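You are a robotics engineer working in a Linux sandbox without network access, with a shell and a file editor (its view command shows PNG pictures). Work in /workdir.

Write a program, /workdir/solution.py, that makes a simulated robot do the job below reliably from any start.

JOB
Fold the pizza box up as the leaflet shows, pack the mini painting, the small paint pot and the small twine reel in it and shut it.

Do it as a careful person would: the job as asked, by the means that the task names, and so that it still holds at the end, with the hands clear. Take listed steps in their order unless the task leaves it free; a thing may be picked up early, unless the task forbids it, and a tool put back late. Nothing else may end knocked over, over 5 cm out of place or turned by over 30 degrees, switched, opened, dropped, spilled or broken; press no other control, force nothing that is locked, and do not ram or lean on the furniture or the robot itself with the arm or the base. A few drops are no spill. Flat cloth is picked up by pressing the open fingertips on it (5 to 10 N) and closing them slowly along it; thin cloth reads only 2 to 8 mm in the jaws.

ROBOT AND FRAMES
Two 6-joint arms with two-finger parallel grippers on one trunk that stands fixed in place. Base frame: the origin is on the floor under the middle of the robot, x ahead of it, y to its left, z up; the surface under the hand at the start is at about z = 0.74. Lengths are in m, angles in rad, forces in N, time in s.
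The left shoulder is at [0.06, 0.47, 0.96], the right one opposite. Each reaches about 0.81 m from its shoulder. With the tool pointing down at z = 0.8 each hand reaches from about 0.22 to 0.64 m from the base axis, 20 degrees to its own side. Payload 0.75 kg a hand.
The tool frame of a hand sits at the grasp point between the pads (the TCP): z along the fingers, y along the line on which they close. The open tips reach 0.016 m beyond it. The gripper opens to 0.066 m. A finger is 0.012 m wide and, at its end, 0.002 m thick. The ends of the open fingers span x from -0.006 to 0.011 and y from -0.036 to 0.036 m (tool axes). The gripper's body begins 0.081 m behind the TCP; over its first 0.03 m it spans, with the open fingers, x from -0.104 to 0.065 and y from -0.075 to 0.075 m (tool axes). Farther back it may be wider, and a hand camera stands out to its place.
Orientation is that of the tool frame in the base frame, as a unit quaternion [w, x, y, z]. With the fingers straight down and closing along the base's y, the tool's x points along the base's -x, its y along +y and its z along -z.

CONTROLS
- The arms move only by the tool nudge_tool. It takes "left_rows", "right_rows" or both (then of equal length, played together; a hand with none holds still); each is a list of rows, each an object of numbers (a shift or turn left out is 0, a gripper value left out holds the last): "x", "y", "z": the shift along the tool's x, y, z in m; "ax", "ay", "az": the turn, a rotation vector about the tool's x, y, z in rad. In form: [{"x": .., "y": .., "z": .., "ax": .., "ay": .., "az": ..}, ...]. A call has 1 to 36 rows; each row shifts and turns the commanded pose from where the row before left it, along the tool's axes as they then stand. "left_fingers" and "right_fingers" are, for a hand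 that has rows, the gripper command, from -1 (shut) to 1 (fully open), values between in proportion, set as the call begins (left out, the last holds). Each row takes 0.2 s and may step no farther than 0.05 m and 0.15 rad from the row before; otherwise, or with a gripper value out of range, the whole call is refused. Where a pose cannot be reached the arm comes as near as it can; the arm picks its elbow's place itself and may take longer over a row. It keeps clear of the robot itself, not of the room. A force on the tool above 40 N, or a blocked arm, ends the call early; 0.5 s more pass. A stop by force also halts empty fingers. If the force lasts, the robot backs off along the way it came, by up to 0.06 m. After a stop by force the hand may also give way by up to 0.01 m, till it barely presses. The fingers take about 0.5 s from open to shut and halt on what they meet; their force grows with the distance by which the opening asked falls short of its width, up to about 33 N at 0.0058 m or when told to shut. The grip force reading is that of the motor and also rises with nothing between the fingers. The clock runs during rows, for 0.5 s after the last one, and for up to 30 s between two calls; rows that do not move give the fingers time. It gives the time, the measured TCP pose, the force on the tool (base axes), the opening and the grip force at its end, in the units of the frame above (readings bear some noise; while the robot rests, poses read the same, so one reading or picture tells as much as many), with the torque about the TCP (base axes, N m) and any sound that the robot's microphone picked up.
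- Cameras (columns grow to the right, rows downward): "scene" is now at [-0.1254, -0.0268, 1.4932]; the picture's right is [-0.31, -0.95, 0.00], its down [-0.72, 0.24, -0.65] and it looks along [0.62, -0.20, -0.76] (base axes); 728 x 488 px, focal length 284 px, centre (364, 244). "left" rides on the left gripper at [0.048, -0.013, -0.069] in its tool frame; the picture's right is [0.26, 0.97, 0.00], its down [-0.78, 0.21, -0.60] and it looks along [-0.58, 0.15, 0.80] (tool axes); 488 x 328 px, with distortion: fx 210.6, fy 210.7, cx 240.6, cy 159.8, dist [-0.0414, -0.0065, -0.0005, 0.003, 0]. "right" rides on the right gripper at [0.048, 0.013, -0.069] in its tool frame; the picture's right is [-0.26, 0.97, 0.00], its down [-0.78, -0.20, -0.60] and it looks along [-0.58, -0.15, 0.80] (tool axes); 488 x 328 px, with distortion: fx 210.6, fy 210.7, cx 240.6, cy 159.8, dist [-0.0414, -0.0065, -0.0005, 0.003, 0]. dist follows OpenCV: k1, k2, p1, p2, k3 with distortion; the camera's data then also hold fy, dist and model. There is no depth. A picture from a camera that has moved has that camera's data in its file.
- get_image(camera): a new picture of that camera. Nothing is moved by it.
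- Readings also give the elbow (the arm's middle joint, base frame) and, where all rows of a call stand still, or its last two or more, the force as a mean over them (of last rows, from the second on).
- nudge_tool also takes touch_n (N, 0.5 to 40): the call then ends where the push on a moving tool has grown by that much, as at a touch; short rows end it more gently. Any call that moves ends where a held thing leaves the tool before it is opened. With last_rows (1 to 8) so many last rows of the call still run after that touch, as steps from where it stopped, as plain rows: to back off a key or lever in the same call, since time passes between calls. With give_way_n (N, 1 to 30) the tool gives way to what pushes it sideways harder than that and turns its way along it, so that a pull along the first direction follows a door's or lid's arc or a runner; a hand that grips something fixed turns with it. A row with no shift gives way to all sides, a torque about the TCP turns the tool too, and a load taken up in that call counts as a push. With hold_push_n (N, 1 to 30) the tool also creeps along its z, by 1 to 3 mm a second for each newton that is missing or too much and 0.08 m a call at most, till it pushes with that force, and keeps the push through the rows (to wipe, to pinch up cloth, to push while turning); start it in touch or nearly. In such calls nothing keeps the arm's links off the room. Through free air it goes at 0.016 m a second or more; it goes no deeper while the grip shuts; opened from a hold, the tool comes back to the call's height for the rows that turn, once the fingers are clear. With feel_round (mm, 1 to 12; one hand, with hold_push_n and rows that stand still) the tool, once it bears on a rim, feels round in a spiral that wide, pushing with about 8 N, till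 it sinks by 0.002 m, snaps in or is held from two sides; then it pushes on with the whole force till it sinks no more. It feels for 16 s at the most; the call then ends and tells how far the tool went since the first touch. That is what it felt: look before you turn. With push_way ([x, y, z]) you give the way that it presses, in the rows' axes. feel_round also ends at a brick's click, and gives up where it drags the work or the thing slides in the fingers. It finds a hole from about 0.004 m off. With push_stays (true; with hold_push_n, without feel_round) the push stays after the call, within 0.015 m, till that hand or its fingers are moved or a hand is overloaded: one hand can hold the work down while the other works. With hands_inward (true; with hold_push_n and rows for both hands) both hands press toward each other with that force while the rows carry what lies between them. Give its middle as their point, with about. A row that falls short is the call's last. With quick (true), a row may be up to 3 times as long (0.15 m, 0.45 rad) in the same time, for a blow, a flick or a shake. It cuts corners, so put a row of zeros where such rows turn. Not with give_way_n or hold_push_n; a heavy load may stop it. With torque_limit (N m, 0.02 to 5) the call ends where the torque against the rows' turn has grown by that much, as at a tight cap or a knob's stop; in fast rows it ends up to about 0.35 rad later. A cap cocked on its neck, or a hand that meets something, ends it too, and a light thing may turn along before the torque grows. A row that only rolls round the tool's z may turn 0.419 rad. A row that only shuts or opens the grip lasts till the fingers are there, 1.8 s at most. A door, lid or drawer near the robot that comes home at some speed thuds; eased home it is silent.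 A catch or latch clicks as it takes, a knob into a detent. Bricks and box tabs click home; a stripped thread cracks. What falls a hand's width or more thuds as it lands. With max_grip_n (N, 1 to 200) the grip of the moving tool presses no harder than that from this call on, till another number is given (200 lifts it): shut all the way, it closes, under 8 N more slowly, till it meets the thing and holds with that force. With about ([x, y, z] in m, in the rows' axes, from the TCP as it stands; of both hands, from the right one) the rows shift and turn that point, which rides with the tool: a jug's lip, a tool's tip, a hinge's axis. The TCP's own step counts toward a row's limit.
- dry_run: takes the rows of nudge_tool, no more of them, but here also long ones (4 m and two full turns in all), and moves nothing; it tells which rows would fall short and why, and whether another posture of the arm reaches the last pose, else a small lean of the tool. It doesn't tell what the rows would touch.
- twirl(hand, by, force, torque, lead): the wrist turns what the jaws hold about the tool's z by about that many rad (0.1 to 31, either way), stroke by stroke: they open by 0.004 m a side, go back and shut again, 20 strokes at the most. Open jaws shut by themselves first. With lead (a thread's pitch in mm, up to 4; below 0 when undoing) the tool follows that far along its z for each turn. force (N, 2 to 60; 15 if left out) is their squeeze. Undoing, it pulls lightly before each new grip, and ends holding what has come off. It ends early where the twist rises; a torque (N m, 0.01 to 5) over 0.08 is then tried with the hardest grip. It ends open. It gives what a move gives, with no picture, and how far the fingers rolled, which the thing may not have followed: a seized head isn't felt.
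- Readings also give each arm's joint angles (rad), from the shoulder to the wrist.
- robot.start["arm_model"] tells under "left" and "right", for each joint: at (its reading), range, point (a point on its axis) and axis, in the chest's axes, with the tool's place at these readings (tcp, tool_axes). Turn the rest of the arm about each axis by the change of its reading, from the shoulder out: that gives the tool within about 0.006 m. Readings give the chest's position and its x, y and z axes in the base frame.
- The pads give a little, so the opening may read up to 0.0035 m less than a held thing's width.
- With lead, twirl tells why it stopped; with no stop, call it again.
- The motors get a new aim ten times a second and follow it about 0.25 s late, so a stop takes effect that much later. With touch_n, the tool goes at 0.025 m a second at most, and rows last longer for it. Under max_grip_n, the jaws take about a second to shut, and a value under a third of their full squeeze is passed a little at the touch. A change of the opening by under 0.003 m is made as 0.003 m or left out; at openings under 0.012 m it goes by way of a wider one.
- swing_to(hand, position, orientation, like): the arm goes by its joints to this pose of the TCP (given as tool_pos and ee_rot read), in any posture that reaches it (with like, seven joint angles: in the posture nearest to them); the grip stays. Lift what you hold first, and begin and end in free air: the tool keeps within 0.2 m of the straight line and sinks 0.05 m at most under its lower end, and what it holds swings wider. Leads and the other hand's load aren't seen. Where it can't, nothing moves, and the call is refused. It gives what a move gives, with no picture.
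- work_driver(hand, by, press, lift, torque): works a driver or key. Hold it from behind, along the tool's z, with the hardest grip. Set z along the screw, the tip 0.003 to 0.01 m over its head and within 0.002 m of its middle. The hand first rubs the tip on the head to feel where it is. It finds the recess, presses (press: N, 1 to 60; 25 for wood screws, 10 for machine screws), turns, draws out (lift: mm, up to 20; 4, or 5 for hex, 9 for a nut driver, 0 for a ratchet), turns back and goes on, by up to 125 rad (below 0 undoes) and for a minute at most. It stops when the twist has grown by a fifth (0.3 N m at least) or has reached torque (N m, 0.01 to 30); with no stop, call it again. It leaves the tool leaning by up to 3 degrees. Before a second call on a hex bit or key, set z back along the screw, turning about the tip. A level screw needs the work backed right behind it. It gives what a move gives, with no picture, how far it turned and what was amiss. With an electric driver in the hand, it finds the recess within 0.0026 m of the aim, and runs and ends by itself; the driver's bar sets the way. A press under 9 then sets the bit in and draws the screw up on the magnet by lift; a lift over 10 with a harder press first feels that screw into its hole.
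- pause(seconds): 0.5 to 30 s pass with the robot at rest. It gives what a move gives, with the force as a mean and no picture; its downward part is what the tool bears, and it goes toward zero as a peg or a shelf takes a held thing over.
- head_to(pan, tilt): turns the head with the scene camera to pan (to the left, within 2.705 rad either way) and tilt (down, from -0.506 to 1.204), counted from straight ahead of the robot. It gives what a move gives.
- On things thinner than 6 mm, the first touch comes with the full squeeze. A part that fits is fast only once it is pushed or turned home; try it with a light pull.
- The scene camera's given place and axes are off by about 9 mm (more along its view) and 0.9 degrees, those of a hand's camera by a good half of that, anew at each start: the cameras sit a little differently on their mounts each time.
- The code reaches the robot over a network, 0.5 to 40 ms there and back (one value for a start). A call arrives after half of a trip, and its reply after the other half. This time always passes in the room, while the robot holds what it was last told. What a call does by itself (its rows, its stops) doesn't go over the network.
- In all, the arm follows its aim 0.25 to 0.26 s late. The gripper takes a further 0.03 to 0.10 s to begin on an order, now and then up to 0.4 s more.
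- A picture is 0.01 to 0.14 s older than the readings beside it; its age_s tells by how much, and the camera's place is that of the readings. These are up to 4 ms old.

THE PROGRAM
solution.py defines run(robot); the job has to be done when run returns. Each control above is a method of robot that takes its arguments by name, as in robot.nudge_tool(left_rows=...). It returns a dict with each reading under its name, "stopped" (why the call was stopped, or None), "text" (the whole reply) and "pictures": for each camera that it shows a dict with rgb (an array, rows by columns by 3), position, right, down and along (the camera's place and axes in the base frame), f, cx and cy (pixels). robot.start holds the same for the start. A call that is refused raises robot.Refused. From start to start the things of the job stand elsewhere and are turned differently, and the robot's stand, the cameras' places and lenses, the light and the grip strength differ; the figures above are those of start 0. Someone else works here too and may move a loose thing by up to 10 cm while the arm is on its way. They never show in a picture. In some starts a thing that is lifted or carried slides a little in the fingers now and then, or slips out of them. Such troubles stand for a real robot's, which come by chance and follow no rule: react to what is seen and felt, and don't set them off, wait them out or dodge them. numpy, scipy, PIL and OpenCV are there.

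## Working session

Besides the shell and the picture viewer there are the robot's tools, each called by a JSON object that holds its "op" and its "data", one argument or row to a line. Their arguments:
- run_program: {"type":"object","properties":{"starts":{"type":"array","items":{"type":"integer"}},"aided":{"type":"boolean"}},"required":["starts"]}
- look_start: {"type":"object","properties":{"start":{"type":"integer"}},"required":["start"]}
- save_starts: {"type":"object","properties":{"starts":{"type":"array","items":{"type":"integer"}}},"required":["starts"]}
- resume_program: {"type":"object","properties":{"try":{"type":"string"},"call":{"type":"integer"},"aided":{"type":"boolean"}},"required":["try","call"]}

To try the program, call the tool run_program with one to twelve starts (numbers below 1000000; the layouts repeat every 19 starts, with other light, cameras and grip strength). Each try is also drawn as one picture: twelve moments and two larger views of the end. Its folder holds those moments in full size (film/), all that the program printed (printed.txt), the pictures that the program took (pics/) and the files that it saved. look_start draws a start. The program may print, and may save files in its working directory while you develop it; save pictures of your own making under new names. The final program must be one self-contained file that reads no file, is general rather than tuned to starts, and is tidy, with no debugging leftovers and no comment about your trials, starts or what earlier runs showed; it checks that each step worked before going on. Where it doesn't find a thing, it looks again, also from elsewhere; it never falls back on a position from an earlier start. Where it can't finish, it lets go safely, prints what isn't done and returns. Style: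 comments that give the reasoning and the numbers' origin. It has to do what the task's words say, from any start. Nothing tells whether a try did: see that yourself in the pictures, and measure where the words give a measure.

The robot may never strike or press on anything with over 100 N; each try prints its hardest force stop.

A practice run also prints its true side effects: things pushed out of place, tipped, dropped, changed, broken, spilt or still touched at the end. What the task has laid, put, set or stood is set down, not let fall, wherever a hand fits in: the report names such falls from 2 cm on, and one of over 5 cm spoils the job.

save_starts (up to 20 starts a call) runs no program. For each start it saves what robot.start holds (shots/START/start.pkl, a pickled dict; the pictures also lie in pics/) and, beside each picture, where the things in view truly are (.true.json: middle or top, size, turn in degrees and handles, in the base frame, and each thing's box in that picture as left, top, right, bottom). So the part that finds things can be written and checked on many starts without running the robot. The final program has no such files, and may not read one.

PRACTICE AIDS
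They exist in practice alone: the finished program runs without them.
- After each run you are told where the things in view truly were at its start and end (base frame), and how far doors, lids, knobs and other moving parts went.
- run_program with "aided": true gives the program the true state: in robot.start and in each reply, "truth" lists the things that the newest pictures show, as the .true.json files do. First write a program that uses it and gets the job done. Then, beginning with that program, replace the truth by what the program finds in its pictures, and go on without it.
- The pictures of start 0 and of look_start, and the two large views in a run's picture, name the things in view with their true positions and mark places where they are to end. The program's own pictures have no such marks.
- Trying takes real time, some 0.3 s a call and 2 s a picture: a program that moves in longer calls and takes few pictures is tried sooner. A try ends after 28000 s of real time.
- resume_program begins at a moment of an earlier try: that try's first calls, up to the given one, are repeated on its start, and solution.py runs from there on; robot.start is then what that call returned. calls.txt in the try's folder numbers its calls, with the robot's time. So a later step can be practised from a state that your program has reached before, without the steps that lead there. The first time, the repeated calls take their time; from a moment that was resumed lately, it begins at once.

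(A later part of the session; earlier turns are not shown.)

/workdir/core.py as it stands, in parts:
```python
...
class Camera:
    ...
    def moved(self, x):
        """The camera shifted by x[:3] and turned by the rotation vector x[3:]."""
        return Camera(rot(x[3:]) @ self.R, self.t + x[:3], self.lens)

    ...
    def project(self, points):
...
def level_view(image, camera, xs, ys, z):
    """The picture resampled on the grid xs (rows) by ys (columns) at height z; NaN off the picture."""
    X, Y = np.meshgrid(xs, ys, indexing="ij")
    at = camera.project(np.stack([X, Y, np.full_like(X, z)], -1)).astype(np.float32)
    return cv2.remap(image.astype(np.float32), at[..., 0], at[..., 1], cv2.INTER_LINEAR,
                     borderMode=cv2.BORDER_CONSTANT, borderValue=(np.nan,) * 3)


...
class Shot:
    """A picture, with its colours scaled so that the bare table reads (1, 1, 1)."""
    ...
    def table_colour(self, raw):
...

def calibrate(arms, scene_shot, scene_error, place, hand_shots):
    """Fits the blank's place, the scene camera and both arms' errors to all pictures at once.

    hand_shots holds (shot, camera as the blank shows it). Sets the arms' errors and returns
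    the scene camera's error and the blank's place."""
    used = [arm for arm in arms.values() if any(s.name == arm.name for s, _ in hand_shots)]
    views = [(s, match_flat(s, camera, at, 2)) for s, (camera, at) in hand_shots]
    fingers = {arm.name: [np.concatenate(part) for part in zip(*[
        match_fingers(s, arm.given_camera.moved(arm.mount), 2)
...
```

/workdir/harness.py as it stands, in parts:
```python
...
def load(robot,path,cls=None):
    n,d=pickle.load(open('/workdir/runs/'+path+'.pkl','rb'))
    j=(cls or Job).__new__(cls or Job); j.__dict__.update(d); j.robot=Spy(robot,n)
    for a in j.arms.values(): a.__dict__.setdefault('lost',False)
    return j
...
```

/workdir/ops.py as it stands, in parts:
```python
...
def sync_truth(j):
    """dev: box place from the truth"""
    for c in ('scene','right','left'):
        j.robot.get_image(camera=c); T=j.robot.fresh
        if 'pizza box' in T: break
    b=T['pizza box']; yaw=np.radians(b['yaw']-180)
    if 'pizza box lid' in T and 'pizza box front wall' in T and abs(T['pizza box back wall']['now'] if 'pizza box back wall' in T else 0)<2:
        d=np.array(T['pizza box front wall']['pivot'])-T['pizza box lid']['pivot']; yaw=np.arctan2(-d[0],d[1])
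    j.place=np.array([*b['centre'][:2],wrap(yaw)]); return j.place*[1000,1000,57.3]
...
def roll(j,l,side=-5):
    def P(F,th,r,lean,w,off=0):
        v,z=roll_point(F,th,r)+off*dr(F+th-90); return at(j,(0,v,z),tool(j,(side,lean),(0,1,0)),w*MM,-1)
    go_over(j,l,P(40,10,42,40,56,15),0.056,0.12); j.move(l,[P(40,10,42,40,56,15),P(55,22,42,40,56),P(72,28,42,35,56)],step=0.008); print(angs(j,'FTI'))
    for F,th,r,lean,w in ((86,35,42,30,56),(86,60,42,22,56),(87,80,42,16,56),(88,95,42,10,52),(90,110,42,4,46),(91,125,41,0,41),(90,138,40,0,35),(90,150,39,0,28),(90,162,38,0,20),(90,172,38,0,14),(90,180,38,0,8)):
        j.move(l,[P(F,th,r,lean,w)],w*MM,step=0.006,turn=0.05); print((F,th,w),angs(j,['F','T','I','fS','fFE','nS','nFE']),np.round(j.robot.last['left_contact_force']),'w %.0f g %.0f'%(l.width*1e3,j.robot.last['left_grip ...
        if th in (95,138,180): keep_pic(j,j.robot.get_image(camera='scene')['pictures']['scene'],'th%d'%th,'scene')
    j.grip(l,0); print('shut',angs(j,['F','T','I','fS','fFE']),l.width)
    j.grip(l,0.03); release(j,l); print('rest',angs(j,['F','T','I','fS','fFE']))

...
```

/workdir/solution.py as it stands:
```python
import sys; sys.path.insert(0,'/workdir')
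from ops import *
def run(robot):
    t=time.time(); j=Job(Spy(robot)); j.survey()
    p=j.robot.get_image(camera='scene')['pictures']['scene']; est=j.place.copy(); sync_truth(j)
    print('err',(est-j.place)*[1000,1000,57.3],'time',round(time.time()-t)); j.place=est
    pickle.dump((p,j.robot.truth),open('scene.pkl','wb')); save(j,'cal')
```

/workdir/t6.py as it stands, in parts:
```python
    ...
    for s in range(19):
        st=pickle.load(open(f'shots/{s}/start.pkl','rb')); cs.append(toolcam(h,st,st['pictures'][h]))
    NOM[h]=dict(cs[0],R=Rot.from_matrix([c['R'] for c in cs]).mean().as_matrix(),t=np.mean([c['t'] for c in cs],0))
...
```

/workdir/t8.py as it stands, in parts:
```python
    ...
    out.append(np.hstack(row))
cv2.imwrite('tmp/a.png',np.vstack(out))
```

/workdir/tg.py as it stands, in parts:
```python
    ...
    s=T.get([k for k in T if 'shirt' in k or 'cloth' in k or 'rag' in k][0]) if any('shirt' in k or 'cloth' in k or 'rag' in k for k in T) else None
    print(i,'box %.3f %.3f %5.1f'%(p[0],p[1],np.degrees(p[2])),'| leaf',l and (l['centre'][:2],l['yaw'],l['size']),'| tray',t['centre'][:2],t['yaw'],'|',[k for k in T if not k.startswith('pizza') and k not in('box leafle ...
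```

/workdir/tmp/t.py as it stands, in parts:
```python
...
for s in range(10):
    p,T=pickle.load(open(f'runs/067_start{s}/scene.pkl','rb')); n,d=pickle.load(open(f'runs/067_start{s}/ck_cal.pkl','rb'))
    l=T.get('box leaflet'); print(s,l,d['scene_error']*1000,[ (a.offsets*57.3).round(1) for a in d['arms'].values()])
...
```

```bash
cd /workdir; cat runs/061_start12/printed.txt | cut -c1-170 | head -70; tail -n +4 runs/062_start12/solution.py | head -12; python3 - <<'E'
import json,glob
for s in range(19):
    f=sorted(glob.glob(f'shots/{s}/pics/*scene*.true.json'))[0]
    T={t['name']:t for t in (lambda d:d if isinstance(d,list) else d.get('things',d))(json.load(open(f)))}
    print(s,[ (T[k]['centre'][:2],T[k]['yaw']) if k in T else None for k in ('box leaflet','kit tray')])
E
```

```text
moved [ 394. -119.   -1.]
   down [[-132.5, -252.2, -0.2], [-66.9, -252.4, 2.8]] w 65.7 [ 6.  2. 23.] 0.1 trim 0 
   t-3 [[-129.0, -252.4, -0.0], [-71.0, -252.5, 2.8]] w 58.0 [ 3.  2. 15.] 5.0 trim 0 
   t6 [[-128.2, -252.5, 8.0], [-74.5, -252.5, 2.6]] w 53.9 [-16.  -3.  28.] 15.5 trim 2 nW=12
   t19 [[-118.5, -251.3, 19.1], [-68.6, -251.5, 3.2]] w 52.4 [-19.  -4.  33.] 15.9 trim 9 nW=29
   t34 [[-101.4, -251.2, 22.6], [-72.6, -251.2, 4.5]] w 34.1 [-9. -2.  8.] 0.0 trim 0 nW=13
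nW rest 13.2 [ 406. -117.    0.]
   down [[-131.4, -250.2, 1.8], [-65.4, -250.3, 2.8]] w 66.0 [ 2.  2. 25.] 0.0 trim 0 
   t-1 [[-127.9, -250.2, 1.5], [-66.3, -250.2, 2.7]] w 61.7 [ 1.  0. 20.] 8.2 trim 0 
nW rest 13.0 [ 406. -117.    0.]
   down [[-132.4, -249.2, 1.9], [-66.7, -249.0, 2.8]] w 65.7 [ 1.  1. 25.] 0.1 trim 0 
   t-1 [[-127.7, -249.3, 1.4], [-67.2, -249.1, 2.8]] w 60.5 [-0. -1. 24.] 8.6 trim 0 
nW rest 13.0 [ 407. -117.    0.]
   down [[-132.1, -251.3, 1.8], [-66.1, -251.3, 2.8]] w 66.0 [-0.  0. 22.] 0.1 trim 0 
   t-1 [[-127.8, -251.2, 1.4], [-66.7, -251.0, 2.7]] w 61.1 [ 0.  1. 26.] 8.1 trim 0 
nW rest 12.8 [ 406. -117.    0.]
   down [[-132.8, -249.1, 2.0], [-66.8, -248.8, 3.0]] w 66.0 [ 2.  1. 20.] 0.2 trim 0 
   t-1 [[-127.9, -249.6, 1.5], [-67.8, -249.2, 2.9]] w 60.1 [ 0.  3. 27.] 5.7 trim 0 
   t6 [[-126.4, -250.0, 8.2], [-67.7, -249.7, 2.9]] w 58.9 [-12.  -2.  26.] 16.1 trim 0 nW=23
   t19 [[-121.1, -249.6, 20.4], [-68.0, -249.4, 3.3]] w 55.8 [-18.  -4.  35.] 16.2 trim 8 nW=43
   t34 [[-101.2, -247.8, 24.2], [-70.5, -247.5, 5.0]] w 36.3 [-10.  -2.  11.] 9.8 trim 0 nW=39
   [660] STOPPED stopped in row 3 (right hand): the force on the tool passed its limit at 42 N (the readings are from after the stop); the commanded pose is now the measu
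   t50 [[-96.2, -246.6, 26.4], [-66.7, -246.6, 5.2]] w 36.3 [8. 3. 3.] 9.7 trim 0 nW=43
nW rest 21.6 [ 424. -118.    0.]
   down [[-130.1, -252.2, 2.1], [-66.6, -252.5, 2.7]] w 63.5 [ 1. -1. 21.] 2.3 trim 0 
   t-1 [[-124.7, -252.3, 1.7], [-67.4, -252.5, 2.8]] w 57.3 [ 3.  2. 24.] 5.4 trim 0 
   t6 [[-123.2, -252.4, 7.9], [-67.6, -252.7, 2.7]] w 55.8 [-14.  -3.  28.] 16.3 trim 0 nW=32
   t19 [[-116.7, -252.4, 19.3], [-68.7, -252.4, 3.5]] w 50.5 [-18.  -3.  30.] 12.9 trim 4 nW=52
   t34 [[-99.4, -250.7, 22.8], [-70.3, -250.4, 4.4]] w 34.4 [-13.  -2.  20.] 11.2 trim 0 nW=55
   [681] STOPPED stopped in row 4 (right hand): the force on the tool passed its limit at 40 N (the readings are from after the stop); the commanded pose is now the measu
   t50 [[-93.9, -250.3, 26.8], [-68.6, -249.9, 6.3]] w 32.5 [5. 2. 7.] 10.8 trim 0 nW=63
nW rest 32.6 [ 443. -120.    0.]
   down [[-127.7, -251.5, 3.6], [-62.0, -251.5, 3.2]] w 65.7 [ 3.  1. 16.] 0.8 trim 0 
   t0 [[-120.2, -251.9, 3.5], [-62.5, -251.7, 3.3]] w 57.7 [-8. -2. 17.] 0.7 trim 0 
   t0 [[-119.8, -251.8, 3.7], [-62.8, -251.7, 2.9]] w 57.0 [-13.  -3.  25.] 10.2 trim 0 
   t0 [[-119.5, -251.9, 4.1], [-62.8, -251.7, 2.8]] w 56.7 [-15.  -4.  28.] 9.8 trim 1 
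   t16 [[-108.7, -251.0, 17.7], [-61.2, -251.1, 3.5]] w 49.6 [-11.  -2.  25.] 9.8 trim 0 
   t32 [[-87.6, -251.2, 20.1], [-61.1, -251.3, 4.1]] w 31.0 [-12.  -4.  22.] 0.1 trim 0 
   t48 [[-75.2, -250.8, 21.9], [-58.9, -250.8, 4.1]] w 24.2 [-18.  -5.  31.] 0.0 trim 5 
   t50 [[-67.6, -250.5, 15.9], [-57.6, -250.5, 4.5]] w 15.2 [-14.  -3.  20.] 0.0 trim 2 
   t50 [[-67.0, -250.6, 15.3], [-57.4, -250.6, 4.3]] w 14.6 [-6. -2. 24.] 0.1 trim 0 
nW rest 76.6 [ 448. -119.    0.]
   down [[-110.7, -250.9, 3.1], [-44.7, -250.6, 3.0]] w 66.0 [ 5.  2. 17.] 0.3 trim 0 
   t0 [[-97.5, -251.3, 3.1], [-46.3, -251.0, 3.3]] w 51.2 [ 2.  0. 12.] 1.5 trim 0 
   t16 [[-86.9, -251.4, 14.9], [-47.3, -251.3, 3.4]] w 41.2 [-12.  -3.  22.] 0.0 trim 0 
   t32 [[-75.5, -251.2, 22.0], [-46.5, -251.3, 4.1]] w 34.1 [-16.  -4.  26.] 0.1 trim 0 
   t36 [[-67.7, -251.3, 19.4], [-46.2, -251.4, 4.2]] w 26.4 [-18.  -5.  28.] 0.0 trim 3 
   t36 [[-61.8, -250.9, 15.7], [-45.4, -251.0, 4.1]] w 20.1 [-17.  -3.  23.] 0.0 trim 2 
   [723] STOPPED stopped in row 1 (right hand): the force on the tool passed its limit at 40 N (the readings are from after the stop); the commanded pose is now the measu
   t36 [[-62.4, -250.5, 17.1], [-45.0, -250.6, 4.7]] w 21.4 [2. 1. 7.] 0.0 trim 0 nW=152
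nW rest 88.5 [ 450. -118.    1.]
[736] nW | fS=89 nS=90 nFE=90 fBE=90 nBE=90 fW=103 nW=88 | ([0.45, -0.118, 0.741], 1.0, 0)
CHECKPOINT nW call 736
   down [[-2.2, -305.5, 4.0], [-2.2, -371.1, 0.6]] w 65.7 [ 0.  2. 26.] 0.2 trim 0 
   t-3 [[-2.5, -320.0, 3.2], [-2.3, -371.1, 0.7]] w 51.2 [-2. -5. 27.] 4.7 trim 0 
   t6 [[-5.0, -314.2, 3.7], [-4.1, -348.1, 7.2]] w 34.1 [ 2. -2.  6.] 0.0 trim 0 P=0
P rest 0.3 [ 448. -110.    1.]
   down [[-0.9, -303.8, 4.4], [-0.5, -369.1, 0.9]] w 65.4 [ 2.  2. 23.] 0.0 trim 0 
   t-3 [[-0.8, -316.4, 3.3], [-0.4, -369.3, 0.7]] w 53.0 [-1. -4. 32.] 3.5 trim 1 
   t6 [[-3.1, -308.0, 3.8], [-2.0, -341.9, 7.2]] w 34.1 [ 3. -1.  5.] 0.0 trim 0 P=0
P rest 0.2 [ 447. -101.    1.]
   down [[-2.8, -304.4, 3.7], [-3.2, -369.7, 0.2]] w 65.4 [-0.  2. 32.] 0.1 trim 1 
   t-3 [[-3.0, -317.9, 3.2], [-3.2, -369.3, 0.6]] w 51.5 [-3. -5. 29.] 5.3 trim 1 
   t6 [[-3.7, -316.3, 3.7], [-3.8, -362.0, 8.2]] w 45.9 [-2. -7.  7.] 6.6 trim 0 P=9
   t19 [[-4.7, -315.9, 3.7], [-4.4, -347.7, 14.1]] w 33.5 [-8. -7. 26.] 0.0 trim 0 P=4
P rest 3.7 [443. -90.   1.]
   down [[-1.7, -305.3, 3.0], [-2.0, -371.0, 1.9]] w 65.7 [ 2.  0. 24.] 0.2 trim 0 
   t-1 [[-1.5, -305.1, 3.1], [-1.6, -364.6, 1.6]] w 59.5 [-1. -2. 26.] 8.0 trim 0 
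   t6 [[-1.4, -305.3, 3.3], [-1.4, -363.6, 9.1]] w 58.6 [-4. -9. 24.] 15.6 trim 0 P=14
   t19 [[-1.2, -307.0, 3.9], [-1.3, -359.0, 21.2]] w 54.9 [ -8. -12.  27.] 12.0 trim 0 P=33
    j=load(robot,'061_start12/ck_P'); a=j.arms['right']; l=j.arms['left']
    resync(j,a); resync(j,l); shift(j,a,-1,(0.385,-0.11,0))
    hold(j,l,0,10,tool(j,(0,35),(0,1,0)),15)
    lift_lid(j,a,60); state(j,'lifted')
    Bk,L=ang(j,'B'),ang(j,'L')
    p,R=at(j,(0,*lid_point(Bk,L,250,20)),pitched(j,150,(-1,0,0))); j.travel(a,a.inverse(p+UP*0.06,R),0)
    sweep(j,a,[(Bk,L,250,20,150),(Bk,L,215,25,155),(Bk,L,160,15,155)],-1,'under'); state(j,'under')
    sweep(j,a,[(40,5,155,2,155),(55,7,150,2,155)],-1,'up')
    sweep(j,a,[(70,8,140,2,155),(85,10,130,2,150)],-1,'up'); state(j,'vertical')
    sweep(j,a,[(90,22,120,2,142),(90,35,110,2,135)],-1,'up'); state(j,'over')
    sweep(j,a,[(85,10,110,2,150),(60,10,100,2,160),(45,10,95,15,165)],-1,'back'); release(j,l,0.07); state(j,'rest'); save(j,'up')
    stop_front(j,l); state(j,'stop')
0 [None, ([0.372, 0.1], -99.0)]
1 [None, ([0.436, 0.253], -102.0)]
2 [None, ([0.471, 0.261], 107.0)]
3 [None, ([0.411, 0.168], 97.0)]
4 [None, ([0.361, 0.204], -85.0)]
5 [([0.58, -0.266], -94.0), ([0.457, 0.136], 73.0)]
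6 [None, ([0.55, 0.116], 88.0)]
7 [None, ([0.365, 0.148], -75.0)]
8 [None, ([0.474, 0.292], -93.0)]
9 [([0.621, -0.154], -95.0), ([0.467, 0.264], 104.0)]
10 [None, ([0.477, 0.21], 72.0)]
11 [None, ([0.428, 0.104], -86.0)]
12 [None, ([0.375, 0.196], -92.0)]
13 [None, ([0.44, 0.198], 99.0)]
14 [([0.635, -0.231], -93.0), ([0.488, 0.096], -72.0)]
15 [None, ([0.38, 0.267], 92.0)]
16 [None, None]
17 [None, ([0.403, 0.266], -97.0)]
18 [None, ([0.454, 0.122], -110.0)]
```

```bash
cd /workdir; mkdir -p old; cp -r src old/src1; cp ops.py harness.py core.py old/; python3 - <<'E'
import pickle,cv2,numpy as np,glob,json
from core import *
ims=[]
for s in (0,3,5,10,11,14,17,18):
    st=pickle.load(open(f'shots/{s}/start.pkl','rb')); p=st['pictures']['scene']
    sh=Shot('scene',p)
    v=level_view(sh.rgb,sh.given,np.arange(0.8,0.1,-0.002),np.arange(0.45,-0.75,-0.002),0.743)
    v=np.clip(np.nan_to_num(v)*200,0,255).astype(np.uint8)[...,::-1].copy(); cv2.putText(v,str(s),(5,20),0,0.7,(0,0,255),2); ims.append(v)
    T={t['name']:t for t in (lambda d:d if isinstance(d,list) else d.get('things',d))(json.load(open(sorted(glob.glob(f'shots/{s}/pics/*scene*.true.json'))[0])))}
    print(s,'table raw',sh.table_colour(p['rgb'].astype(np.float32)))
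ims+=[ims[0]*0]
cv2.imwrite('tmp/a.png',np.vstack([np.hstack(ims[i:i+3]) for i in range(0,9,3)]))
for s in range(10):
    p,T=pickle.load(open(f'runs/067_start{s}/scene.pkl','rb')); sh=Shot('scene',p)
    n,d=pickle.load(open(f'runs/067_start{s}/ck_cal.pkl','rb')); cam=sh.given.moved(d['scene_error'])
    def col(P,r=1):
        a=np.round(cam.project(np.array(P))).astype(int); return np.median(sh.rgb[a[1]-r:a[1]+r+1,a[0]-r:a[0]+r+1].reshape(-1,3),0).round(2)
    t=T['kit tray']; yaw=np.radians(t['yaw']); c=np.array(t['centre'])
    print(s,'tray',col(c+0.04*np.array([np.cos(yaw),np.sin(yaw),0])),'pot',col(np.array(T['small paint pot']['centre'])+[0,0,.01],4),'reel',col(np.array(T['small twine reel']['centre'])+[0,0,.01],4),'paint',col(np.array(T['mini painting']['centre'])+[0,0,.01],5),'card',col(T['pizza box']['centre']),'plate',col([0.16,0,0.74]), T['box leaflet']['centre'],T['box leaflet']['yaw'])
E
```

```text
0 table raw [216. 212. 203.]
3 table raw [225. 213. 198.]
5 table raw [198. 191. 175.]
10 table raw [247. 229. 200.]
11 table raw [197. 192. 179.]
14 table raw [229.  211.5 186. ]
17 table raw [246. 242. 226.]
18 table raw [235. 230. 214.]
0 tray [0.7  0.75 0.83] pot [1.15 1.16 1.22] reel [1.13 0.53 0.39] paint [0.2  0.29 0.54] card [0.93 0.81 0.67] plate [0.39 0.41 0.44] [0.646, -0.191, 0.873] -96.0
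1 tray [0.65 0.71 0.78] pot [1.26 1.27 1.33] reel [1.15 0.52 0.36] paint [0.22 0.31 0.53] card [0.92 0.81 0.66] plate [0.38 0.4  0.44] [0.662, -0.079, 0.873] -95.0
2 tray [0.68 0.72 0.8 ] pot [1.16 1.19 1.29] reel [1.11 0.49 0.33] paint [0.23 0.32 0.57] card [0.92 0.81 0.67] plate [0.39 0.4  0.44] [0.645, -0.14, 0.873] -87.0Traceback (most recent call last):
  File "<stdin>", line 19, in <module>
KeyError: 'box leaflet'
```

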